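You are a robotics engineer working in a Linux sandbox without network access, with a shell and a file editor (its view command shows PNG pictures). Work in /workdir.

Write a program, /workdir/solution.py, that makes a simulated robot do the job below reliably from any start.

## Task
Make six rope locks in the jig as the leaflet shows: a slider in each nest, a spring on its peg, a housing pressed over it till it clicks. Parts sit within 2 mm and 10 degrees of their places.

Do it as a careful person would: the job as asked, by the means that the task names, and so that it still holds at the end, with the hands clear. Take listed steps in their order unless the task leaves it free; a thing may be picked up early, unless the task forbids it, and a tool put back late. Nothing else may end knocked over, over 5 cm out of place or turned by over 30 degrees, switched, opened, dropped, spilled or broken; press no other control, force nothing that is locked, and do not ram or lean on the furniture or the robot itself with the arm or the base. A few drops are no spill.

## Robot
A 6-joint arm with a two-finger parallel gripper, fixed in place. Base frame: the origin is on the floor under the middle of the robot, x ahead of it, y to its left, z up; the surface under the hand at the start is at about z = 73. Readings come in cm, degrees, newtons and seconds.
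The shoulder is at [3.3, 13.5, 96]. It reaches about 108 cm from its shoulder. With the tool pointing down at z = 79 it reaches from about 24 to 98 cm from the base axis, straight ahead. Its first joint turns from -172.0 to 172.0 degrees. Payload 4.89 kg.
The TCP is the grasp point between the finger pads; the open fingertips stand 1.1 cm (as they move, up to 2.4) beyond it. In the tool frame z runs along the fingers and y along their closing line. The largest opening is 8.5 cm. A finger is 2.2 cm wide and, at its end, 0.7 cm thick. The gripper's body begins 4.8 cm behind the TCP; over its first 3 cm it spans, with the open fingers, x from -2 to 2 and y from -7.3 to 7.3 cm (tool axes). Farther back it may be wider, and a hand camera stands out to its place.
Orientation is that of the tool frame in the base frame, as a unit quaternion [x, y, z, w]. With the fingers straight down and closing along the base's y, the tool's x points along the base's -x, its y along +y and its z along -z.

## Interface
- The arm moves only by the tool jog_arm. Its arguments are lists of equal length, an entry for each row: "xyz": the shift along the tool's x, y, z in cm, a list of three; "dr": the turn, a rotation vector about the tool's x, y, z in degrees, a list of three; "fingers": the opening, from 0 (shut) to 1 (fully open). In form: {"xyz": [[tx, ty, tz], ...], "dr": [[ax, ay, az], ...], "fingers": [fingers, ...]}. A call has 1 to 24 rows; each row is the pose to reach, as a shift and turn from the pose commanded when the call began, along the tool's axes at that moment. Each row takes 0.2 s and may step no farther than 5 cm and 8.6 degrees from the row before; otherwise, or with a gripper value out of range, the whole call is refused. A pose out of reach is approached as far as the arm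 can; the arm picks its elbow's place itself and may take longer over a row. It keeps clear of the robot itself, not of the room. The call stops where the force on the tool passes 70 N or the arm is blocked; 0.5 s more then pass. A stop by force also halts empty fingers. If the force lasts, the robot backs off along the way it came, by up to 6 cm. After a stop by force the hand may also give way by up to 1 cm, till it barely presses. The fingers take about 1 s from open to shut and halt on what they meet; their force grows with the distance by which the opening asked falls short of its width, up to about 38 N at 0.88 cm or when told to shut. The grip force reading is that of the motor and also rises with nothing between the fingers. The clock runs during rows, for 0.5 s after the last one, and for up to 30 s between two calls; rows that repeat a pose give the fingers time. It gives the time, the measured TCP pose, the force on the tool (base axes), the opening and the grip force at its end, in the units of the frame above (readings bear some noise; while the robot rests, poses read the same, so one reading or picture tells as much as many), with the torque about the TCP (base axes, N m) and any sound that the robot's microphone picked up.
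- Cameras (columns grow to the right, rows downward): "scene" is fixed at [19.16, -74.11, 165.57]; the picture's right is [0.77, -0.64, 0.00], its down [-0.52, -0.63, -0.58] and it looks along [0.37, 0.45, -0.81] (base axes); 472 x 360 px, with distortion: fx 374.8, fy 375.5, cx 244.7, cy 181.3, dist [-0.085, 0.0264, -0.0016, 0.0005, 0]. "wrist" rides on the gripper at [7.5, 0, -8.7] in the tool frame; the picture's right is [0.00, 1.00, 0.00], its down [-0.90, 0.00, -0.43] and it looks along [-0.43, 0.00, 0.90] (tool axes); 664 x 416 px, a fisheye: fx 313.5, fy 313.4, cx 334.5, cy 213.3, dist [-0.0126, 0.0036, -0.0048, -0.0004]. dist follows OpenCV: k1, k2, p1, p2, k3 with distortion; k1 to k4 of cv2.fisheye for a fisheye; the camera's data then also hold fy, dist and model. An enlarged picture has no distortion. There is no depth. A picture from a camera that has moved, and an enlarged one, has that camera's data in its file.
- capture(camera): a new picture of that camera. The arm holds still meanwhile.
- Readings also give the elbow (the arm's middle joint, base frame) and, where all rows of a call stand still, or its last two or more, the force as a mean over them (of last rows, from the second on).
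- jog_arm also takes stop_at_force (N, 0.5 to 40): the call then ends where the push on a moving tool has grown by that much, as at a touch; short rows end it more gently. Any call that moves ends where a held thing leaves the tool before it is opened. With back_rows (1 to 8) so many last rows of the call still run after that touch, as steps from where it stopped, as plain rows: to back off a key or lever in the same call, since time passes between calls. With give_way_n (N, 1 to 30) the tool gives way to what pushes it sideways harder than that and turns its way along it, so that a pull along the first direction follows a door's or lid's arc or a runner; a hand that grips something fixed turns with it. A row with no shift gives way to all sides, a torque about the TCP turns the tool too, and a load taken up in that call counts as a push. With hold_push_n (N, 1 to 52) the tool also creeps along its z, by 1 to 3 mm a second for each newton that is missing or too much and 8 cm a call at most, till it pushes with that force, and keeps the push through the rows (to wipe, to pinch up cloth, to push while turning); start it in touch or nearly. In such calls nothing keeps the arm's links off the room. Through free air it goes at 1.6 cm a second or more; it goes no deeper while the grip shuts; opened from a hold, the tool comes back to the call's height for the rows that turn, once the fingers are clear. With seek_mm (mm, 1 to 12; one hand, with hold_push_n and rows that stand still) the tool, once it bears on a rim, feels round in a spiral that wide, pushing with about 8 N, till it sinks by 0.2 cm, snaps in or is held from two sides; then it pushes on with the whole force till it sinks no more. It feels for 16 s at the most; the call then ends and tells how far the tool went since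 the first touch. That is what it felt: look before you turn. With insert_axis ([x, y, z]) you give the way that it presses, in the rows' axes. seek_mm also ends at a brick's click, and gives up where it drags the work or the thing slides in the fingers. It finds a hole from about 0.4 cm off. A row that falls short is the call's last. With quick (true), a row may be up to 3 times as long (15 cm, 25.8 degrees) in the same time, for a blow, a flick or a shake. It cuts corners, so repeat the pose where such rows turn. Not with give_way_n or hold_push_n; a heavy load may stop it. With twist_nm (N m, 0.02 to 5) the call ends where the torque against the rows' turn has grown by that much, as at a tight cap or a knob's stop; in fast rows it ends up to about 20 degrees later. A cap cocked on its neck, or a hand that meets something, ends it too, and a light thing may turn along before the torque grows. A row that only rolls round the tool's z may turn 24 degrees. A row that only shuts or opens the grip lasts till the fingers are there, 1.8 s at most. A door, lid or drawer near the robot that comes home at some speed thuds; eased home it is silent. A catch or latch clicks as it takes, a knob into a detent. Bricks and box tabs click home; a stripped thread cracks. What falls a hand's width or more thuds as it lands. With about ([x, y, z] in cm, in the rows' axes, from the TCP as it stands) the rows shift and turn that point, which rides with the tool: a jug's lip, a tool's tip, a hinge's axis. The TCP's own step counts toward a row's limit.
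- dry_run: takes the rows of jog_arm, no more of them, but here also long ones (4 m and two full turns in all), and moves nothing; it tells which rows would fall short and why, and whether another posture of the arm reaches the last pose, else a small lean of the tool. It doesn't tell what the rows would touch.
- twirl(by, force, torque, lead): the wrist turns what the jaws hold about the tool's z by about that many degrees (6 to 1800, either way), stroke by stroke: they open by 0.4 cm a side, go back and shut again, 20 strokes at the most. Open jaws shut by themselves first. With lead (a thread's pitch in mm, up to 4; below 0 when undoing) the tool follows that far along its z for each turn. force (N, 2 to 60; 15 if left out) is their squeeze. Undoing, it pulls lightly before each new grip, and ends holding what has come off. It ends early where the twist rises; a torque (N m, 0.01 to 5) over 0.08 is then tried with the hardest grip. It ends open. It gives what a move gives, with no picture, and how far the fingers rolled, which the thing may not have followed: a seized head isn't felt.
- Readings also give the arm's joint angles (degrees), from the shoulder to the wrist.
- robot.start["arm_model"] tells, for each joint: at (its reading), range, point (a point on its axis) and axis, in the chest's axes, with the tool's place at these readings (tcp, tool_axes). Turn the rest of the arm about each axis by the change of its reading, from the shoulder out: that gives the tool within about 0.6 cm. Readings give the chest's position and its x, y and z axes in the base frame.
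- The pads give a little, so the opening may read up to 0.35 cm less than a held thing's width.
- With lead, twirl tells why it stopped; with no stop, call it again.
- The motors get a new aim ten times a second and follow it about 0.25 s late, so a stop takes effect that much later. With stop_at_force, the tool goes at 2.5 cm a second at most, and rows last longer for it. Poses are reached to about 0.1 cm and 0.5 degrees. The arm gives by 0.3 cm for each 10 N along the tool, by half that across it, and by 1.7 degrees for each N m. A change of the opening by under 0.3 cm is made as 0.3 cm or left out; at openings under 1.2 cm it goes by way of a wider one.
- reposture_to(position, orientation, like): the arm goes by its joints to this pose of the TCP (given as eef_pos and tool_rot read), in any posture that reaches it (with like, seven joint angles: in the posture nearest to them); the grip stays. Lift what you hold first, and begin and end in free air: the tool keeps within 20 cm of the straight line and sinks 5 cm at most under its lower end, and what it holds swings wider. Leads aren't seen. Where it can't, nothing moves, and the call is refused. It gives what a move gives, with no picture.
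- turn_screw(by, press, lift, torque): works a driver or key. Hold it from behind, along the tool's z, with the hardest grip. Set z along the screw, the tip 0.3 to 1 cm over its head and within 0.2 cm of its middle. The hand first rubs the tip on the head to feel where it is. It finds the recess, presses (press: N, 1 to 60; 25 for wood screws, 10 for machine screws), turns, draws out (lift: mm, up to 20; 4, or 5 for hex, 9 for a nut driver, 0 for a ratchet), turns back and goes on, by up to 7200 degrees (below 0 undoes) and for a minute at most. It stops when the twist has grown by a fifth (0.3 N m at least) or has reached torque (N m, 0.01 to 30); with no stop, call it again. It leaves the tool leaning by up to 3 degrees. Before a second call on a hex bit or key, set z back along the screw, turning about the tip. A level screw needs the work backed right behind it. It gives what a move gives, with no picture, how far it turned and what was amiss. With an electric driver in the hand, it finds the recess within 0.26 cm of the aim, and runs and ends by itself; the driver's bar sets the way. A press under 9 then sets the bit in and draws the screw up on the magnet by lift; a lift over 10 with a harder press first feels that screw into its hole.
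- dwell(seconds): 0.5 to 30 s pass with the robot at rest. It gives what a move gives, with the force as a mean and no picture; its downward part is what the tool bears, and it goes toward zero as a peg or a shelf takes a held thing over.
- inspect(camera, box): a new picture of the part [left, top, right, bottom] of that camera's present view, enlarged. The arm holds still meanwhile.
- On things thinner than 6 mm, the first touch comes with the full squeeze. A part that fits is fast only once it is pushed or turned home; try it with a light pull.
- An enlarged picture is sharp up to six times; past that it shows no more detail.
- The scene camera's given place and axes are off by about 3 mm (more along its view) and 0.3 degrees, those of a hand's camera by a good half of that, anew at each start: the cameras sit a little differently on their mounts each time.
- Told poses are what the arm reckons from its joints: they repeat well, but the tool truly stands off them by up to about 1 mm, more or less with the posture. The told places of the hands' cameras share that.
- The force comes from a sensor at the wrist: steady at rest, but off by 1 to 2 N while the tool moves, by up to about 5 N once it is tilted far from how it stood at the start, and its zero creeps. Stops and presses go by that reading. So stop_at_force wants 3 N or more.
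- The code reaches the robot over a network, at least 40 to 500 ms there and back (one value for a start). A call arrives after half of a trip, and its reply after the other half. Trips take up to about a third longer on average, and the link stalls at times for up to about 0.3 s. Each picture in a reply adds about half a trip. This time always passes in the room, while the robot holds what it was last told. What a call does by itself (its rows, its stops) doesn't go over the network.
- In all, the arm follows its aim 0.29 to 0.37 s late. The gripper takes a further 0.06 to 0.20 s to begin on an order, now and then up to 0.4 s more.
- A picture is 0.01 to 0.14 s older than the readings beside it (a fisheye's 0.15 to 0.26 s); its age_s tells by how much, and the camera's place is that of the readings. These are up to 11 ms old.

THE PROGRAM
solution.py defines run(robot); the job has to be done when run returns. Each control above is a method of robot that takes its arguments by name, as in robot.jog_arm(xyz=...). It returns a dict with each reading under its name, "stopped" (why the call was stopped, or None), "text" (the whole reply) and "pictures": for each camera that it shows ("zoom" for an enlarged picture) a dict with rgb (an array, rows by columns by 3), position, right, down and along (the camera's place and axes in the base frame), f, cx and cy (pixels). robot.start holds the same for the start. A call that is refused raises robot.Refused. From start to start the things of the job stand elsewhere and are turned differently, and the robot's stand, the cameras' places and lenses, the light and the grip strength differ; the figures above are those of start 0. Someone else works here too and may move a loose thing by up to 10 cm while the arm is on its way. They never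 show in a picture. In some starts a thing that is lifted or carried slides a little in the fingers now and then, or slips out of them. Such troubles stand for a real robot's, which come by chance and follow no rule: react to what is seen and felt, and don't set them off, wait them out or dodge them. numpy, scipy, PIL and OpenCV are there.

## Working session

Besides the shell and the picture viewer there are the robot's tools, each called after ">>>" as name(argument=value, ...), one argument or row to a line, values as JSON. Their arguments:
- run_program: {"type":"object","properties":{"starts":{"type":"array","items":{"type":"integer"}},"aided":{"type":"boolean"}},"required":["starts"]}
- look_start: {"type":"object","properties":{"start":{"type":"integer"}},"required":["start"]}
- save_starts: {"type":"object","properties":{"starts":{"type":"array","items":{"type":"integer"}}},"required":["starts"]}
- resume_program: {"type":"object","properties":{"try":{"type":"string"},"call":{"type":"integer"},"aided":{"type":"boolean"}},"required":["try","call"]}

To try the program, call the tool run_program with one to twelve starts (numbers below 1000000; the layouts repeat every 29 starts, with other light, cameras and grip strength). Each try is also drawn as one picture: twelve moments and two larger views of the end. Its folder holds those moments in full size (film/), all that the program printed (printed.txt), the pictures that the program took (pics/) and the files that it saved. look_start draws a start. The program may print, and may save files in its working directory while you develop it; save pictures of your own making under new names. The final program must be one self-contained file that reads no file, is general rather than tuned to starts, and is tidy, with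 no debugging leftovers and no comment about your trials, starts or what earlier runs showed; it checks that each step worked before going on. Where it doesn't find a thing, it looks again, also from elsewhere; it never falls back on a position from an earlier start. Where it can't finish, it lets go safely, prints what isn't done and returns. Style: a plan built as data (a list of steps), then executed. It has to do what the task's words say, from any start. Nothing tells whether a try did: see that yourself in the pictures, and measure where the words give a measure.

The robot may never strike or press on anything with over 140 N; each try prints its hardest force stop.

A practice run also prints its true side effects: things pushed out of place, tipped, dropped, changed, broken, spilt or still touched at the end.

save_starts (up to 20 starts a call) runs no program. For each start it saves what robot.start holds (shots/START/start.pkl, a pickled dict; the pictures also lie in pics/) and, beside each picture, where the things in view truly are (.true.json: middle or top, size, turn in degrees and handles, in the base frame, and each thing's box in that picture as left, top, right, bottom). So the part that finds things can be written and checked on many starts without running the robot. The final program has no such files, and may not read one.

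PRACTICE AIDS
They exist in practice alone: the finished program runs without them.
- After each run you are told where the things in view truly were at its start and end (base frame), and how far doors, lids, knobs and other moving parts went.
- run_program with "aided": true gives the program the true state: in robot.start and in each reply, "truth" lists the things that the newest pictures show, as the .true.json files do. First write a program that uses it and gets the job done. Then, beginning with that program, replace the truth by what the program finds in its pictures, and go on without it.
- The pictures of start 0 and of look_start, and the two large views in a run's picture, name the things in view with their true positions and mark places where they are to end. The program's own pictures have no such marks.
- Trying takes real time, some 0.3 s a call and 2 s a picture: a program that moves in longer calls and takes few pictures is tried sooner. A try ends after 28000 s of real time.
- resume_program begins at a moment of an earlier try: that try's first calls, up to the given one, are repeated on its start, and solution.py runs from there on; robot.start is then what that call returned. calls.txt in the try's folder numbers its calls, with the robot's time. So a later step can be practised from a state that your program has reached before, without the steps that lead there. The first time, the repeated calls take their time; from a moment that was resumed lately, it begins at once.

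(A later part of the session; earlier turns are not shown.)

```bash
cd /workdir && cat src/30_arm.py src/40_bench.py
```

```text
# ---------------------------------------------------------------- the arm

FULL_OPENING = 8.53


def tip_length(opening):
    """How far the fingertips stand beyond the TCP; the fingers swing on links."""
    return 2.46 - 5.7 + np.sqrt(5.7 ** 2 - (opening / 2 - 0.6) ** 2)


def finger_boxes(opening):
    """The fingers as boxes (low corner, high corner) in the tool frame."""
    tip, inner = tip_length(opening), opening / 2
    right = [((-1.1, inner, tip - 3.8), (1.1, inner + 0.8, tip)),
             ((-1.1, inner + 0.5, tip - 3.8), (1.1, inner + 1.4, tip - 1.2)),
             ((-2.0, inner + 0.5, tip - 6.2), (2.0, inner + 3.2, tip - 3.7)),
             ((-2.0, 0.9, -8.0), (2.0, min(7.3, inner + 5.4), tip - 4.9))]
    return right + [((lo[0], -hi[1], lo[2]), (hi[0], -lo[1], hi[2])) for lo, hi in right]


BODY_BOXES = [((-3.8, -3.8, -22.0), (3.8, 3.8, -7.8)), ((-6.2, -2.2, -15.0), (-3.8, 2.2, -9.0)),
              ((3.8, -1.8, -12.0), (9.7, 1.8, -7.0))]


def box_points(low, high, spacing):
    axes = [np.linspace(a, b, int(np.ceil((b - a) / spacing)) + 1) for a, b in zip(low, high)]
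    points = np.stack(np.meshgrid(*axes), -1).reshape(-1, 3)
    return points[(np.isclose(points, low) | np.isclose(points, high)).any(1)]


@lru_cache
def hand_points(opening):
    """Points on the slim ends of the fingers, and on the bulkier rest of the hand with its camera."""
    boxes = finger_boxes(opening)
    return (np.vstack([box_points(*box, 0.3) for box in boxes[0:2] + boxes[4:6]]),
            np.vstack([box_points(*box, 1.3) for box in boxes[2:4] + boxes[6:8] + BODY_BOXES]))


WRIST_UNDERSIDE = np.array([(x, y, -np.sqrt(36 - x * x - y * y))
                            for x, y in itertools.product(np.linspace(-6, 6, 10), repeat=2) if x * x + y * y < 36])


class Kinematics:
    """Reach and posture of the arm, from the joint axes that the robot reports.

    A posture is (first joint, reach of the wrist, TCP height, wrist pitch, wrist swing, tool roll).
    `denied` lists poses that the arm has failed to take.
    """
    ROLL_LIMIT, SWING_LIMIT = 170.0, 70.0
    NEAREST_BY_FIRST_JOINT = (30, 45, 75, 90, 105, 120), (19.5, 28, 30, 32, 36, 42)

    def __init__(self, start):
        model = start["arm_model"]
        point, axis = np.array(model["point"]) + start["chest position"], np.array(model["axis"])
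        tcp = np.array(model["tcp"]) + start["chest position"]
        side = axis[1]

        def in_plane(v):
            return np.linalg.norm(v - (v @ side) * side)
        self.base = np.r_[point[0][:2], point[1][2]]
        self.offset = (point[5] - self.base) @ side
        self.span = in_plane(point[3] - point[1]) + in_plane(point[4] - point[3])
        self.hand = abs((tcp - point[5]) @ axis[6])
        self.link = abs((tcp - point[5]) @ axis[5])
        self.denied = []

    def posture(self, pose):
        x, z = pose[:3, 0], pose[:3, 2]
        centre = pose[:3, 3] - self.hand * z - self.base
        first = heading(centre) - np.degrees(np.arcsin(min(1.0, self.offset / np.linalg.norm(centre[:2]))))
        out, side = level(first), level(first + 90)
        link = unit(np.cross(z, side))
        return np.array([first, (centre - self.link * link) @ out, pose[2, 3],
                         np.degrees(np.arctan2(link[2], link @ out)), np.degrees(np.arcsin(np.clip(z @ side, -1, 1))),
                         np.degrees(np.arctan2(np.cross(-link, x) @ z, -link @ x))])

    def pose(self, posture):
        first, reach, height, pitch, swing, roll = posture
        axes = (turn("z", first) @ turn("y", -pitch) @ turn("x", swing) @ turn("y", 180))[:3, :3]
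        origin = self.base + reach * level(first) + self.offset * level(first + 90) + axes @ [-self.link, 0, self.hand]
        return frame(axes @ turn("z", roll)[:3, :3], np.r_[origin[:2], height])

    def wrist(self, pose):
        """The middles of the three wrist housings."""
        z = pose[:3, 2]
        side = level(self.posture(pose)[0] + 90)
        centre = pose[:3, 3] - self.hand * z
        knuckle = centre - self.link * unit(np.cross(z, side))
        return np.array([centre, knuckle, knuckle - self.offset * side])

    def _margins(self, pose):
        """How much farther the arm could stretch, draw in, roll and swing, and its distance from denied poses."""
        first, reach, _, pitch, swing, roll = self.posture(pose)
        rise = self.wrist(pose)[1][2] - self.base[2]
        nearest = max(29 if rise < -7 else 27 if pitch < -20 else 0, np.interp(first, *self.NEAREST_BY_FIRST_JOINT))
        return [self.span - 0.25 - np.hypot(reach, rise), reach - nearest,
                (self.ROLL_LIMIT - abs(roll)) / 10, (self.SWING_LIMIT - abs(swing)) / 10,
                *(np.divide(gap(pose, other), (4, 20)).max() - 1 for other in self.denied)]

    def spare(self, pose):
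        """How far the pose lies within the arm's limits, roughly in cm; negative where the arm cannot take it."""
        return min(self._margins(pose))

    def lifted(self, pose, height):
        """The pose with its TCP at least that high, drawn in as far as the arm's length demands."""
        if pose[2, 3] >= height:
            return pose
        posture = self.posture(pose)
        posture[2] = height
        while self._margins(self.pose(posture))[0] < 0 and posture[1] > 40:
            posture[1] -= 1
        return self.pose(posture)

    def sweep(self, start, goal):
        """Poses along a way from start to goal that the joints can follow."""
        a, b = self.posture(start), self.posture(goal)
        count = int(max(gap(start, goal)[0] / 3, abs(b - a)[[0, 3, 4, 5]].max() / 6)) + 1
        return [self.pose(a + (b - a) * k / count) for k in range(1, count)] + [goal]


class Arm:
    """Moves the tool to poses in the base frame and takes pictures with the hand's camera."""

    def __init__(self, robot):
        self.robot, self.kinematics = robot, Kinematics(robot.start)
        self.clicked = False
        self._read(robot.start)
        self.aim, self.opening = self.pose, FULL_OPENING
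        self.lens = robot.start["pictures"]["wrist"]
        self.mount = inverse(self.pose) @ camera_pose(self.lens)
        self.correction = np.eye(4)

    def _read(self, reply):
        self.reply = reply
        self.pose = frame(Rotation.from_quat(reply["tool_rot"]).as_matrix(), reply["eef_pos"])
        self.width, self.force = reply["grip_width"], np.array(reply["contact_force"])
        self.clicked |= any(sound in reply["text"].lower() for sound in ("snap", "click"))

    def _send(self, poses, openings, **options):
        """Run the rows; the reason why they were cut short, or None."""
        steps = [inverse(self.aim) @ pose for pose in poses]
        self._read(self.robot.jog_arm(
            xyz=[step[:3, 3].tolist() for step in steps],
            dr=[Rotation.from_matrix(step[:3, :3]).as_rotvec(degrees=True).tolist() for step in steps],
            fingers=[float(np.clip(opening / FULL_OPENING, 0, 1)) for opening in openings], **options))
        self.opening = openings[-1]
        distance, angle = gap(poses[-1], self.pose)
        if self.reply["stopped"]:
            self.aim = self.pose
        elif np.linalg.norm(self.force) > 4:
            self.aim = poses[-1]
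        else:
            self.aim = blend(poses[-1], self.pose, 0.25 if distance < 0.2 and angle < 0.8 else 1.0)
        return self.reply["stopped"]

    def follow(self, poses, opening=None, pace=4.0, **options):
        """Go through the poses at `pace` cm a row at most, then rest; tells why it stopped short."""
        rows, last = [], self.aim
        for pose in poses:
            distance, angle = gap(last, pose)
            count = int(max(distance / pace, angle / 7.5)) + 1
            rows += [blend(last, pose, k / count) for k in range(1, count + 1)]
            last = pose
        opening = self.opening if opening is None else opening
        for chunk in np.array_split(np.array(rows), (len(rows) + 22) // 23):
            stopped = self._send([*chunk, chunk[-1]], [opening] * (len(chunk) + 1), **options)
            distance, angle = gap(chunk[-1], self.pose)
            if not stopped and (distance > 1 + 0.06 * np.linalg.norm(self.force) or angle > 5):
                stopped, self.aim = "the pose is out of reach", self.pose
                if np.linalg.norm(self.force) < 8:
                    self.kinematics.denied.append(chunk[-1])
            if stopped:
                return stopped
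        return None

    def grip(self, opening):
        self._send([self.aim], [opening])

    def look(self, point, half, blinds=()):
        """A picture of what lies within `half` cm of the point."""
        camera, lens = self.pose @ self.mount, self.lens
        local = place(inverse(camera), point)
        angle = np.arctan2(np.linalg.norm(local[:2]), local[2])
        bent = angle * (1 + sum(k * angle ** (2 * n + 2) for n, k in enumerate(lens["dist"])))
        middle = np.array([lens["cx"], lens["cy"]]) + lens["f"] * bent * unit(local[:2])
        radius = lens["f"] * np.arctan2(half, np.linalg.norm(local))
        size = lens["rgb"].shape[1::-1]
        box = np.r_[np.clip(middle - radius, 0, np.array(size) - 20), np.clip(middle + radius, 20, size)]
        picture = self.robot.inspect(camera="wrist", box=[int(v) for v in box])["pictures"]["zoom"]
        tool = camera_pose(picture) @ inverse(self.mount)
        fingers = [place(tool, box_points(np.array(low) - 0.03, np.array(high) + 0.03, 99))
                   for low, high in finger_boxes(self.width)]
        return View(picture, self.correction, fingers + list(blinds))


# ---------------------------------------------------------------- what is on the table

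FLAT, UPSIDE_DOWN = np.eye(4), turn("x", -90)
LEVELS = (0.0, PLATE, 1.2, NEST_TOP)


def turned(attitude, period, step):
    return [turn("z", yaw) @ attitude for yaw in range(0, period, step)]


RESTING = turned(STANDING, 180, 10) + turned(FLAT, 360, 10) + turned(UPSIDE_DOWN, 180, 10)
LEANING = [pose for lean in (25, 50) for way in range(0, 360, 45)
           for pose in turned(turn(level(way), lean), 360, 15)]
TILTS = [turn(level(way), lean) for lean in range(10, 60, 10) for way in range(0, 360, 15)]
COIL_LYING = turned(FLAT, 180, 12)
NOTHING = Fit(np.eye(4), 0.0, 0.0)
SURE = 0.72
STACK = (SLIDER, SPRING, HOUSING)
SEAT_HEIGHT = {SLIDER: 2.3, SPRING: 3.46, HOUSING: 3.26}


def best_of(fits):
    return max(fits, key=lambda found: found.score, default=NOTHING)


def witnesses(first, views, shape, pose):
    """The first view and up to two more that show the part well, from other sides."""
    chosen, hull = [first], place(pose, shape.hull[::9])

    def worth(view):
        parting = min(angle_between(view.eye - pose[:3, 3], other.eye - pose[:3, 3]) for other in chosen)
        return (view.shows(hull).mean() - 0.5) * min(parting, 30)
    for _ in range(2):
        chosen += [view for view in [max(views, key=worth)] if worth(view) > 1]
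    return chosen


@dataclass(eq=False)
class Part:
    """A part on the bench: loose, or in a nest, where a housing may still stand `proud` of its seat."""
    shape: Shape
    pose: np.ndarray
    score: float = 1.0
    nest: int = None
    proud: bool = False

    @property
    def centre(self):
        return self.pose[:3, 3]

    @property
    def upright(self):
        return angle_between(self.pose[:3, 1], UP) < 3

    @property
    def standing(self):
        """Whether it stands on its edge or end, roughly, and either way up."""
        return abs(self.pose[2, 1]) > 0.9


class Bench:
    """The jig, the other fixtures and the parts, with a map of their heights over the table."""
    CELL, CORNER, SIZE = 0.1, np.array([-80.0, -60.0]), np.array([1600, 1100])
    FRONT, BACK, SIDE = -38.0, 25.5, 60.0
    BACKDROP = ((BACK, 17.0), (32.0, 90.0))

    def __init__(self, jig):
        self.jig, self.table, self.to_jig = jig, jig[2, 3], inverse(jig)
        self.fixtures, self.parts = [], []
        self.ground = np.zeros(self.SIZE[::-1], np.float32)
        for depth, height in self.BACKDROP:
            self.ground[int((depth - self.CORNER[1]) / self.CELL):] = height
        self.add_fixture(JIG, jig)

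    # ---- heights

    def _cells(self, points):
        local = place(self.to_jig, points)
        cells = np.clip(((local[..., :2] - self.CORNER) / self.CELL).astype(int), 1, self.SIZE - 2)
        return cells[..., 1], cells[..., 0], local[..., 2]

    def _stamp(self, heights, shape, pose):
        rows, columns, z = self._cells(place(pose, shape.cloud))
        for down, across in itertools.product((0, 1), repeat=2):
            np.maximum.at(heights, (rows + down, columns + across), z.astype(np.float32))

    def add_fixture(self, shape, pose):
        self.fixtures.append((shape, pose))
        self._stamp(self.ground, shape, pose)
        self.ground = cv2.morphologyEx(self.ground, cv2.MORPH_CLOSE, np.ones((3, 3)))
        self.shrunk, self.swollen = cv2.erode(self.ground, np.ones((7, 7))), cv2.dilate(self.ground, np.ones((3, 3)))

    def heights(self, parts):
        heights = self.ground.copy()
        for part in parts:
            self._stamp(heights, part.shape, part.pose)
        return heights

    def clearance(self, heights, points):
        """How far each point is above what lies under it."""
        rows, columns, z = self._cells(points)
        return z - heights[rows, columns]

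    def screen(self, eye, points):
        """Which points a fixture hides from the eye."""
        rays = (eye - points) / (eye[2] - points[:, 2:])
        along = points + rays * np.array([0.05, 0.3, 0.6, 0.9, 1.3])[:, None, None]
        return (self.clearance(self.shrunk, along) < 0).any(0)

    def loose(self, shape=None):
        return [part for part in self.parts if part.nest is None and shape in (None, part.shape)]

    def count(self, shape, least=0.0):
        return sum(part.shape is shape and part.score > least for part in self.parts)

    def complete(self, least=0.0):
        return all(self.count(shape, least) >= len(NESTS) for shape in STACK)

    def resting(self, eye, shape, pose, levels):
        """Those poses on the line of sight, bottom at one of the levels, where the part neither sinks nor hovers."""
        ray = (pose[:3, 3] - eye) / (eye[2] - pose[2, 3])
        moves = np.outer(shape.bottom(pose) - self.table - np.asarray(levels), ray)
        clouds = place(pose, shape.cloud[::5]) + moves[:, None]
        free = self.clearance(self.shrunk, clouds).min(1) > -0.1
        borne = self.clearance(self.swollen, clouds).min(1) < 0.1
        if shape is SPRING:
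            in_nests = place(self.to_jig, clouds)[:, None] - np.c_[NESTS, np.full(len(NESTS), PLATE)][:, None]
            free |= ((abs(in_nests[..., :2]) < NEST_ROOM).all(-1) & (in_nests[..., 2] > -0.1)).all(-1).any(-1)
        return [shift(*move) @ pose for move in moves[free & borne]]

    # ---- fixtures

    def find_fixtures(self, views):
        maps = [EdgeMap(view, self.table + 1.2, 0.25) for view in views]
        searches = [(LEAFLET, (0, 16), 10, 12), (RACKS[0], (-22, 0), 12, 30), (RACKS[1], (22, 0), 12, 30),
                    (PEG_BAR, (35, 0), 12, 30)]
        for shape, spot, span, swing in searches:
            usual = self.jig @ shift(*spot)
            near = [edges for edges in maps if edges.view.shows(place(usual, shape.hull)).mean() > 0.2]
            matches = [edges.match(shape, usual @ turn("z", yaw), span, 150)
                       for edges in near for yaw in np.linspace(-swing, swing, 21)]
            if matches:
                found = fit(views, shape, max(matches, key=lambda m: m[0])[1], slack(1, 0.001, 0.001, 3),
                            (0.5, 0.3, 0.15, 0.1))
                note('fixture',shape.name,found.score) #DEV
                if found.score > 0.3:
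                    self.add_fixture(shape, found.pose)
        if not any(shape is LEAFLET for shape, _ in self.fixtures):
            self.keep_off_leaflet()

    def keep_off_leaflet(self):
        """While the leaflet's place is not known, block all the room behind the jig that it might take."""
        for aside in (-4, 4):
            self._stamp(self.ground, LEAFLET, self.jig @ shift(aside, 12.5))

    def unexplained(self, view, parts):
        """A mask of the picture that marks the fixtures' straight edges and blanks all else that is known."""
        mask, grow = np.full_like(view.free, OPEN), 2 + 0.08 * view.typical_scale
        slabs = [(shape, slab, place(pose @ shape.axes, slab.corners()))
                 for shape, pose in self.fixtures for slab in shape.slabs]
        for _, slab, corners in slabs:
            small = np.ptp(slab.outline, axis=0).max() < 6
            for patch in [corners] if small else corners[BOX_SIDES]:
                view.paint(mask, patch, EDGED, grow)
        for shape, slab, corners in slabs:
            if shape is LEAFLET or slab not in shape.seen:
                view.paint(mask, corners, BLANK, grow)
            else:
                for post in corner_posts(corners, 0.35 if slab.low else 0.0):
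                    view.paint(mask, post, BLANK, grow - 1)
        view.paint(mask, place(self.jig, LETTERING), BLANK, grow)
        for part in parts:
            view.paint(mask, place(part.pose, part.shape.hull), BLANK, grow + 1)
        pixels = np.dstack(np.meshgrid(*(np.arange(2, n, 4) for n in mask.shape[::-1])))
        aside, depth, _ = np.moveaxis(place(self.to_jig, view.cast(pixels, self.table + 2)), -1, 0)
        on_table = (abs(aside) < self.SIDE) & (depth > self.FRONT) & (depth < self.BACK - 1)
        return mask * view.free * cv2.resize(np.uint8(on_table), mask.shape[::-1])

    # ---- parts

    def fit(self, *arguments):
        return fit(*arguments, screen=self.screen)

    def _polish(self, views, shape, rough):
        """Fit a slider or housing as it may rest: squarely on a level or, if that is clearly worse, leaning."""
        eye, reaches = views[0].eye, (0.25, 0.15, 0.08, 0.05)
        axis = max([s * rough.pose[:3, k] for k in (1, 2) for s in (1, -1)], key=lambda v: v[2])
        lean, best = angle_between(axis, UP), NOTHING
        if lean < 25:
            square = frame(turn(np.cross(axis, UP), lean)[:3, :3] @ rough.pose[:3, :3], rough.pose[:3, 3])
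            best = best_of(self.fit(views, shape, option, slack(1, 0.001, 0.001, 5), reaches)
                           for option in self.resting(eye, shape, square, LEVELS))
        if best.score < 0.85:
            options = self.resting(eye, shape, rough.pose, np.arange(0, 2, 0.1))[::4]
            leaning = best_of(self.fit(views, shape, option, slack(1, 0.2, 10, 8), (0.3,) + reaches)
                              for option in options)
            if leaning.score > best.score + (0.06 if self._propped(eye, shape, leaning.pose) else 0.25):
                best = Fit(leaning.pose, leaning.score - 0.06, leaning.share)
        return best

    def _propped(self, eye, shape, pose):
        """Whether a fixture can hold the part in this leaning pose."""
        bottom, around = shape.bottom(pose), place(pose, 1.15 * shape.cloud[::5])
        prop = (around[:, 2] - self.clearance(self.swollen, around)).max()
        return prop > bottom + 0.1 and bool(self.resting(eye, shape, pose, bottom - self.table + np.r_[-0.2, 0, 0.2]))

    def _match_solid(self, masks, edges, spot):
        """Try the resting attitudes, then leaning ones, then tilts of the best so far, until one fits well."""
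        view, best, tried = edges.view, Part(SLIDER, np.eye(4), 0.0), []
        for attitudes, count in ((RESTING, 5), (LEANING, 8), (TILTS, 12)):
            guesses = ([(best.shape, tilt @ frame(best.pose[:3, :3])) for tilt in TILTS] if attitudes is TILTS
                       else itertools.product((SLIDER, HOUSING), attitudes))
            matches = sorted((edges.match(shape, shift(*spot) @ attitude, 1.5) + (shape,)
                              for shape, attitude in guesses), key=lambda m: -m[0])
            roughs = [(self.fit([view], shape, pose, slack(1, 0.5, 12, 10), (0.25, 0.2, 0.12, 0.08, 0.05)), shape)
                      for score, pose, shape in matches[:count] if score > 0.42]
            for rough, shape in sorted(roughs, key=lambda r: -r[0].score):
                if rough.score > 0.5 and best.score < 0.8 and not any(same_pose(rough.pose, t, 0.3, 6) for t in tried):
                    tried.append(rough.pose)
                    found = self._polish(witnesses(view, masks, shape, rough.pose), shape, rough)
                    best = max(best, Part(shape, found.pose, found.credit), key=lambda part: part.score)
            if best.score > SURE or matches[0][0] < 0.38 or (attitudes is LEANING and not best.score):
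                break
        return best

    def _match_coil(self, masks, view, spot):
        def borne_out(pose):
            fits = [find_coil(other, pose, 0.2, masks[other]) for other in witnesses(view, masks, SPRING, pose)]
            shares = np.array([found.share for found in fits]) + 1e-6
            return Fit(fits[0].pose, shares @ [found.score for found in fits] / shares.sum(), shares.sum())

        def match(attitudes):
            rough = best_of(find_coil(view, shift(*spot) @ attitude, 0.7, masks[view]) for attitude in attitudes)
            return best_of(borne_out(option) for option in self.resting(view.eye, SPRING, rough.pose, LEVELS))
        found = match([STANDING])
        if found.score < SURE:
            lying = match(COIL_LYING)
            found = best_of([found, Fit(lying.pose, lying.score - 0.1, lying.share)])
        return Part(SPRING, found.pose, found.credit)

    def _candidates(self, view, clue, mask, size, least):
        """Spots where the clue is dense, strongest first; the caller may blank more of the mask meanwhile."""
        radius, tried = size * view.typical_scale, np.ones_like(mask)
        for _ in range(20):
            small = cv2.resize(clue * (mask != BLANK), None, fx=0.25, fy=0.25, interpolation=cv2.INTER_AREA)
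            density = cv2.resize(cv2.GaussianBlur(small, (0, 0), radius / 4), mask.shape[::-1]) * tried
            row, column = np.unravel_index(density.argmax(), density.shape)
            if density[row, column] < least:
                return
            cv2.circle(tried, (int(column), int(row)), int(2.2 * radius), 0, -1)
            yield view.cast([column, row], self.table + 1.3)

    def _admit(self, new):
        """Keep the better of two findings at one place, and drop a weak one that is one too many of its kind."""
        twins = [part for part in self.parts if (part.shape is SPRING) == (new.shape is SPRING)
                 and apart(new.pose, part.pose) < (0.8 if new.shape is SPRING else 1.3)]
        if all(part.nest is None and part.score < new.score for part in twins):
            self.parts = [part for part in self.parts if part not in twins] + [new]
        weakest = min(self.loose(new.shape), key=lambda part: part.score, default=None)
        if self.count(new.shape) > len(NESTS) and weakest.score < 0.6:
            self.parts.remove(weakest)

    def study(self, views):
        """Add the parts that the pictures show."""
        masks = {view: np.uint8(self.unexplained(view, self.parts) == OPEN) for view in views}
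        for view, mask in masks.items():
            edges = EdgeMap(view, self.table + 1.3, 0.1, mask)
            for spot in self._candidates(view, view.glitter, mask, 0.9, 0.13):
                self._consider(self._match_solid(masks, edges, spot), 0.5, view, masks)
        masks = {view: self.unexplained(view, self.parts) for view in views}
        for view, mask in masks.items():
            for spot in self._candidates(view, view.wire(mask), mask, 0.3, 0.3):
                self._consider(self._match_coil(masks, view, spot), 0.35, view, masks)

    def _consider(self, part, least, view, masks):
        """Admit a finding that is good enough and blank it in its view; a sure one is blanked in all views."""
        if part.score > least:
            self._admit(part)
            for other in masks if part.score > SURE else [view]:
                other.paint(masks[other], place(part.pose, part.shape.hull), BLANK, 3 + 0.1 * other.typical_scale)

    def refit(self, part, view):
        """Find a loose part again, resting as before near its place; tells whether the picture bears it out."""
        mask = self.unexplained(view, [other for other in self.parts if other is not part])
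        if part.shape is SPRING:
            found, least = find_coil(view, part.pose, 0.7, mask), 0.35
        else:
            square = max(abs(part.pose[2, 1:3])) > 0.9999
            rough = EdgeMap(view, part.centre[2], 0.1, mask == OPEN).match(part.shape, part.pose, 0.7)[1]
            prior = slack(1, 0.001, 0.001, 5) if square else slack(1, 0.1, 3, 5)
            found = self.fit([view], part.shape, rough, prior, (0.2, 0.15, 0.1, 0.06, 0.04))
            least = 0.55
        bottom = part.shape.bottom(found.pose) - self.table
        note('refit',part.shape.name,found.score,found.share,apart(found.pose,part.pose)) #DEV
        if found.score < least or found.share < 0.5 or not (
                self.resting(view.eye, part.shape, found.pose, bottom + np.r_[-0.2, 0, 0.2]) or part.score > SURE):
            return False
        part.pose = found.pose
        return True

    def review(self, views):
        """Forget the loose parts within sight, then find what is there now."""
        self.parts = [part for part in self.parts if part.nest is not None
                      or sum(view.shows(place(part.pose, part.shape.hull)).all() for view in views) < 2]
        self.study(views)

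    # ---- nests

    def seat(self, shape, nest):
        return self.jig @ shift(*NESTS[nest], SEAT_HEIGHT[shape]) @ STANDING

    def stack(self, nest):
        """The parts in the nest, lowest first."""
        return sorted((part for part in self.parts if part.nest == nest), key=lambda part: STACK.index(part.shape))

    def restack(self, nest, stack):
        """Take these parts for what is in the nest, also in place of loose ones that were seen there."""
        self.parts = [part for part in self.parts if part.nest != nest and not any(
            part.shape is other.shape and apart(part.pose, other.pose) < 0.6 for other in stack)] + stack

    def holds(self, shape, nest):
        return any(part.shape is shape and not part.proud for part in self.stack(nest))

    def fit_seated(self, view, shape, nest):
        return self.fit([view], shape, self.seat(shape, nest), slack(0.15, 0.001, 0.001, 0.5))

    def shows_spring(self, view, slider):
        """Whether the coils of a spring stand out of a slider at that pose."""
        spring, mask = raised(slider, SEAT_HEIGHT[SPRING] - SEAT_HEIGHT[SLIDER]), np.zeros_like(view.free)
        view.paint(mask, place(spring, SPRING.hull * [0.8, 0.1, 0.8] + [0, 0.95, 0]), 1)
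        note('coil',view.busy[mask > 0].mean() if mask.any() else -1) #DEV
        return mask.any() and view.busy[mask > 0].mean() > 0.7

    def read_nest(self, view, nest):
        """The parts that a picture of the nest's broad side shows in it, lowest first."""
        stack = [Part(shape, self.seat(shape, nest), nest=nest) for shape in STACK]
        slider = self.fit_seated(view, SLIDER, nest)
        housing = best_of(self.fit([view], HOUSING, raised(stack[2].pose, lift), slack(0.07, 0.2, 2, 1))
                          for lift in np.arange(0, 2.0, 0.3))
        note('read',nest,slider.score,housing.score,housing.pose[2,3]-stack[2].pose[2,3]) #DEV
        if housing.score > max(0.6, slider.score):
            if housing.pose[2, 3] > stack[2].centre[2] + 0.45:
                stack[2].pose, stack[2].proud = housing.pose, True
            return stack
        return stack[:1 + self.shows_spring(view, slider.pose)] if slider.score > 0.55 else []
```

```bash
cd /workdir && cat src/50_planner.py
```

```text
# ---------------------------------------------------------------- grasps and ways

STANDOFF = 5.0
DETOUR = 10.0
BITE = {SLIDER: 1.2, SPRING: 0.7, HOUSING: 1.3}
PARKING = sorted(itertools.product(range(-32, 33, 4), range(-27, -10, 4)),
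                 key=lambda spot: np.hypot(spot[0], 2 * (spot[1] + 13)))


def thickness(shape):
    return round(2 * shape.half[2], 2)


def top_hold(shape):
    """The part's pose in the tool frame when it is held from above, ready to be fitted."""
    depth = tip_length(thickness(shape)) - BITE[shape] + shape.half[1]
    return shift(z=depth) @ turn("z", 90 if shape is SPRING else 0) @ turn("x", -90)


def tool_axes(closing, tilt):
    """The tool pointing down, then tilted about its closing line; the camera is on top for a positive tilt."""
    down = unit(closing * closing[2] - UP)
    return frame(np.column_stack([np.cross(closing, down), closing, down])) @ turn("y", tilt)


@dataclass
class Grasp:
    """The tool's pose as the fingers close, the part's pose in the tool frame, and how and where to set it down."""
    tool: np.ndarray
    hold: np.ndarray
    width: float
    opening: float
    attitude: np.ndarray
    goal: np.ndarray = None

    @property
    def standoff(self):
        return self.tool @ shift(z=-STANDOFF)


@dataclass(frozen=True)
class Margin:
    """Room kept round the fingers (in cells) and under the hand, and the share of a face that counts for a grip."""
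    cells: int
    headroom: float
    core: float


AMPLE, SCANT, BARE = Margin(2, 0.8, 0.5), Margin(1, 0.2, 0.75), Margin(0, 0.2, 0.75)


class Planner:
    """Chooses poses and ways for the hand among the bench's fixtures and the given parts."""

    def __init__(self, bench, arm, parts, failed):
        self.bench, self.arm, self.kinematics, self.failed = bench, arm, arm.kinematics, failed
        heights = bench.heights(parts)
        *self.widened, self.coarse = (cv2.dilate(heights, np.ones((2 * cells + 1,) * 2)) for cells in (0, 1, 2, 7))
        self.ceiling = np.maximum(self.coarse, 3.0)

    # ---- room

    def _bulk_clearance(self, heights, tool, opening):
        wrist = (self.kinematics.wrist(tool)[:, None] + WRIST_UNDERSIDE).reshape(-1, 3)
        return self.bench.clearance(heights, np.vstack([place(tool, hand_points(round(opening, 1))[1]), wrist])).min()

    def roomy(self, tool, opening, margin=AMPLE):
        """Whether the arm reaches the pose with room for all but the fingers' ends."""
        return self.kinematics.spare(tool) > 0 and self._bulk_clearance(self.coarse, tool, opening) > margin.headroom

    def admits(self, tool, width, opening, margin=AMPLE):
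        """Whether the hand can come in along its fingers, work them between the two openings and rise."""
        heights = self.widened[margin.cells]
        stations = [(tool, width), (tool, opening)] + [(tool @ shift(z=-back), opening) for back in (1, 2.5)]
        return (all(self.bench.clearance(heights, place(pose, hand_points(round(at, 1))[0])).min() > 0.07
                    for pose, at in stations)
                and all(self.roomy(pose, opening, margin)
                        for pose in (tool, tool @ shift(z=-STANDOFF), raised(tool, 3))))

    def admits_fitting(self, shape, seat):
        """Whether a part can be brought down onto its seat and let go there."""
        over_nest = place(raised(seat, NEST_TOP - PLATE + 0.1), shape.cloud[::5])
        return (self.admits(seat @ inverse(top_hold(shape)), thickness(shape), thickness(shape) + 1.0)
                and (shape is not SLIDER or self.bench.clearance(self.widened[AMPLE.cells], over_nest).min() > 0))

    def _leg(self, start, goal, opening, load):
        """The lowest way over everything between two poses, within the arm's limits or back toward them, or None."""
        ends = np.vstack([hand_points(round(opening, 1))[0][::5], load])
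        for height in self.bench.table + np.array([6, 7, 8, 9, 10, 12, 15, 19, 24, 30, 38]):
            up, over = (self.kinematics.lifted(pose, height) for pose in (start, goal))
            poses = [up] + self.kinematics.sweep(up, over)
            spares = itertools.pairwise(map(self.kinematics.spare, [start] + poses))
            if (all(after > min(before - 0.02, -0.2) for before, after in spares)
                    and all(self.bench.clearance(self.ceiling, place(pose, ends)).min() > 1.0
                            and self._bulk_clearance(self.ceiling, pose, opening) > 1.5 for pose in poses)):
                return poses + [goal]
        return None

    def way(self, goal, opening, load):
        """Poses that lead to the goal, by way of an easy posture if need be; `load` is what the tool holds."""
        direct = self._leg(self.arm.aim, goal, opening, load)
        if direct:
            return direct
        first, *_, roll = self.kinematics.posture(goal)
        easy = self.kinematics.pose([first, 40, self.bench.table + 25, 0, 0, roll])
        legs = self._leg(self.arm.aim, easy, opening, load), self._leg(easy, goal, opening, load)
        if not all(legs):
            raise Setback("there is no free way")
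        return legs[0] + legs[1]

    def vantage(self, point, distance, bearing=0.0, tilts=(0, 10, 20, 30, 45, -10, -25)):
        """A pose whose camera sees the point from that far; the bearing counts from the arm's own direction."""
        facing = heading(point - self.kinematics.base) + bearing
        ends = hand_points(round(FULL_OPENING, 1))[0][::5]
        for tilt, slant, stretch in itertools.product(tilts, (20, 10), (1.0, 1.25, 1.5)):
            axes = (turn("z", facing) @ turn("y", 180 - tilt))[:3, :3]
            ray = level(facing) * np.sin(np.radians(slant + tilt)) - UP * np.cos(np.radians(slant + tilt))
            pose = frame(axes, point - ray * distance * stretch - axes @ self.arm.mount[:3, 3])
            if (self.kinematics.spare(pose) > 0.5 and self._bulk_clearance(self.coarse, pose, FULL_OPENING) > 3
                    and self.bench.clearance(self.ceiling, place(pose, ends)).min() > 2):
                return pose
        return None

    # ---- grasps

    def _effort(self, tool):
        """A cost for turning the hand and for repeating a grasp that has failed."""
        repeats = sum(same_pose(tool, old, 2.5, 20) for old in self.failed)
        return 0.004 * gap(tool, self.arm.aim)[1] + 6 * repeats

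    def top_grasp(self, part):
        """A grasp from straight above with which an upright part can be fitted, or None."""
        hold, width = top_hold(part.shape), thickness(part.shape)
        yaws = range(0, 360, 15 if part.shape is SPRING else 180)
        tools = [part.pose @ turn("y", yaw) @ inverse(hold) for yaw in yaws]
        for play, tool in itertools.product((1.2, 0.8), sorted(tools, key=self._effort) if part.upright else ()):
            if self._effort(tool) < 12 and self.admits(tool, width, width + play):
                return Grasp(tool, hold, width, width + play, STANDING)
        return None

    @staticmethod
    def _closings(part):
        """Closing lines in the part's frame, each with the pose into which the jaws turn the part, and a cost."""
        x, y, z = np.eye(3)
        twists = [(part.pose @ turn("y" if part.standing else "z", twist), 0.15 * abs(twist))
                  for twist in (0, 12, -12, 24, -24, 36, -36)]
        if part.shape is SPRING and part.standing:
            return [(x, part.pose @ turn("y", yaw), 0) for yaw in range(0, 180, 12)]
        if part.shape is SPRING:
            return ([(x, pose @ turn("z", yaw), cost) for pose, cost in twists for yaw in (0, 180)]
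                    + [(y, pose, cost + DETOUR) for pose, cost in twists[:5]])
        if part.standing:
            return [(line, pose, cost + extra) for pose, cost in twists[:5] for line, extra in ((z, 0), (x, 1.5))]
        return [(z, part.pose, 0)] + [(level(angle), part.pose, 0 if angle == 0 else 1.5 if angle == 90 else 2.5)
                                      for angle in range(0, 180, 15)]

    def _attitudes(self, part):
        """Tool directions for moving a part, each with the attitude in which it can then be set down."""
        endings = [(STANDING, 0)] + ([] if part.upright else [(FLAT, DETOUR), (turn("y", 180), DETOUR)])
        for (line, pose, cost), side in itertools.product(self._closings(part), (1, -1)):
            closing = side * pose[:3, :3] @ line
            for tilt in (0, 6, -6, 15, -15, 25, -25, 35, -35, 45, 55, 62) if abs(closing[2]) < 0.45 else ():
                axes = tool_axes(closing, tilt)
                for attitude, detour in endings:
                    there = attitude[:3, :3] @ pose[:3, :3].T @ axes[:3, :3]
                    if abs(there[2, 1]) < 0.1 and there[2, 2] < -0.45 and there[2, 0] > -0.62:
                        yield pose, axes, attitude, cost + detour + 3 * abs(closing[2]) + 0.02 * abs(tilt)

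    def _bites(self, part, pose, axes, attitude, margin):
        """Places for the pads on the part, for one direction of the tool, with a cost for each."""
        shape, turning = part.shape, axes[:3, :3]
        cloud = (shape.cloud @ pose[:3, :3].T) @ turning
        low, high = cloud[:, 1].min(), cloud[:, 1].max()
        patches = cloud[cloud[:, 1] > high - 0.015], cloud[cloud[:, 1] < low + 0.015]
        cores = [margin.core * patch + (1 - margin.core) * patch.mean(0) for patch in patches]
        extent = 2 * abs((shape.hull @ part.pose[:3, :3].T) @ turning[:, 1] - (low + high) / 2).max()
        tip, middle = tip_length(high - low), turning[:, 1] * (low + high) / 2
        corners = np.array([(x, y * (at / 2 + 0.8), tip_length(at))
                            for x in (-1.1, 1.1) for y in (-1, 1) for at in (high - low, extent + 1.0)])
        rise = shape.bottom(pose) - pose[2, 3] - (corners @ turning.T)[:, 2].min()
        upward = unit(UP - turning[:, 1] * turning[2, 1])
        across = np.cross(turning[:, 1], upward)
        for height, aside in itertools.product((0.12, 0.25, 0.5, 0.9, 1.4, 1.9), np.arange(-1.8, 1.81, 0.15)):
            origin = middle + across * (aside - tip * across @ turning[:, 2])
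            origin = origin + upward * (rise + height - origin[2]) / upward[2]
            on_pads = [core - origin @ turning for core in cores]
            bite = min((np.minimum(tip - on_pad[:, 2], 1.1 - abs(on_pad[:, 0])) for on_pad in on_pads), key=np.max)
            tool = frame(turning, pose[:3, 3] + origin)
            hold = inverse(tool) @ pose
            spare = place(attitude @ inverse(hold), corners)[:, 2].min() - shape.bottom(attitude)
            if bite.max() > 0.1 and spare > 0.1:
                cost = (0.4 * (height < 0.2) + 0.5 * (spare < 0.22) + 0.1 * abs(aside)
                        + 12 * max(0, 0.3 - bite.max()) - 8 * np.clip(bite, 0, 0.5).mean())
                for play, extra in ((1.0, 0), (0.65, 1.5)):
                    yield cost + extra, Grasp(tool, hold, high - low, extent + play, attitude)

    def _best_grasp(self, part, most, margin):
        ranked = []
        for pose, axes, attitude, cost in self._attitudes(part):
            rough = shift(*part.centre) @ axes @ shift(z=-2.0)
            if cost < most and self.roomy(raised(rough, 0.5), 3.0, margin):
                ranked.append((cost + self._effort(rough), pose, axes, attitude))
        ranked.sort(key=lambda entry: entry[0])
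        best, least = None, np.inf
        for cost, pose, axes, attitude in ranked:
            if cost - 4 > least:
                break
            bites = sorted(self._bites(part, pose, axes, attitude, margin), key=lambda entry: entry[0])
            for extra, grasp in bites[:60]:
                if cost + extra < least and self.admits(grasp.tool, grasp.width, grasp.opening, margin):
                    grasp.goal = self.parking(part.shape, grasp)
                    if grasp.goal is not None:
                        best, least = grasp, cost + extra
                    break
        return best

    def raising_grasp(self, part):
        """A grasp that sets the part upright on a free spot, or None."""
        return self._best_grasp(part, DETOUR - 1, AMPLE)

    def moving_grasp(self, part):
        """A grasp that takes the part to a free spot, upright if it can be done, or None."""
        return self._best_grasp(part, np.inf, AMPLE)

    def cramped_grasp(self, part):
        """As `moving_grasp`, but for want of room with less and less margin round the fingers."""
        grasps = (self._best_grasp(part, np.inf, margin) for margin in (AMPLE, SCANT, BARE))
        return next(filter(None, grasps), None)

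    def parking(self, shape, grasp):
        """A pose on a free spot where the held part can be set down, and taken again as its next step needs."""
        attitude, origin = grasp.attitude, grasp.tool @ grasp.hold
        disc = np.vstack([np.c_[circle(0, 0, radius), np.zeros(40)] for radius in (0.1, 1.3, 2.6, 3.8)])
        upright = attitude[2, 1] > 0.9
        follow_up = self.top_grasp if upright else self.raising_grasp
        for spot in PARKING:
            ground = self.bench.jig @ shift(*spot, -shape.bottom(attitude))
            if self.bench.clearance(self.coarse, place(self.bench.jig @ shift(*spot), disc)).min() < -0.1:
                continue
            goals = [ground @ turn("z", yaw) @ attitude for yaw in range(0, 360, 30)]
            for goal in sorted(goals, key=lambda pose: abs(self.kinematics.posture(pose @ inverse(grasp.hold))[5])):
                if ((upright or not same_pose(goal, origin, 2, 20))
                        and self.admits(raised(goal @ inverse(grasp.hold), 0.1), grasp.width, grasp.opening)
                        and follow_up(Part(shape, goal))):
                    return goal
        return None
```

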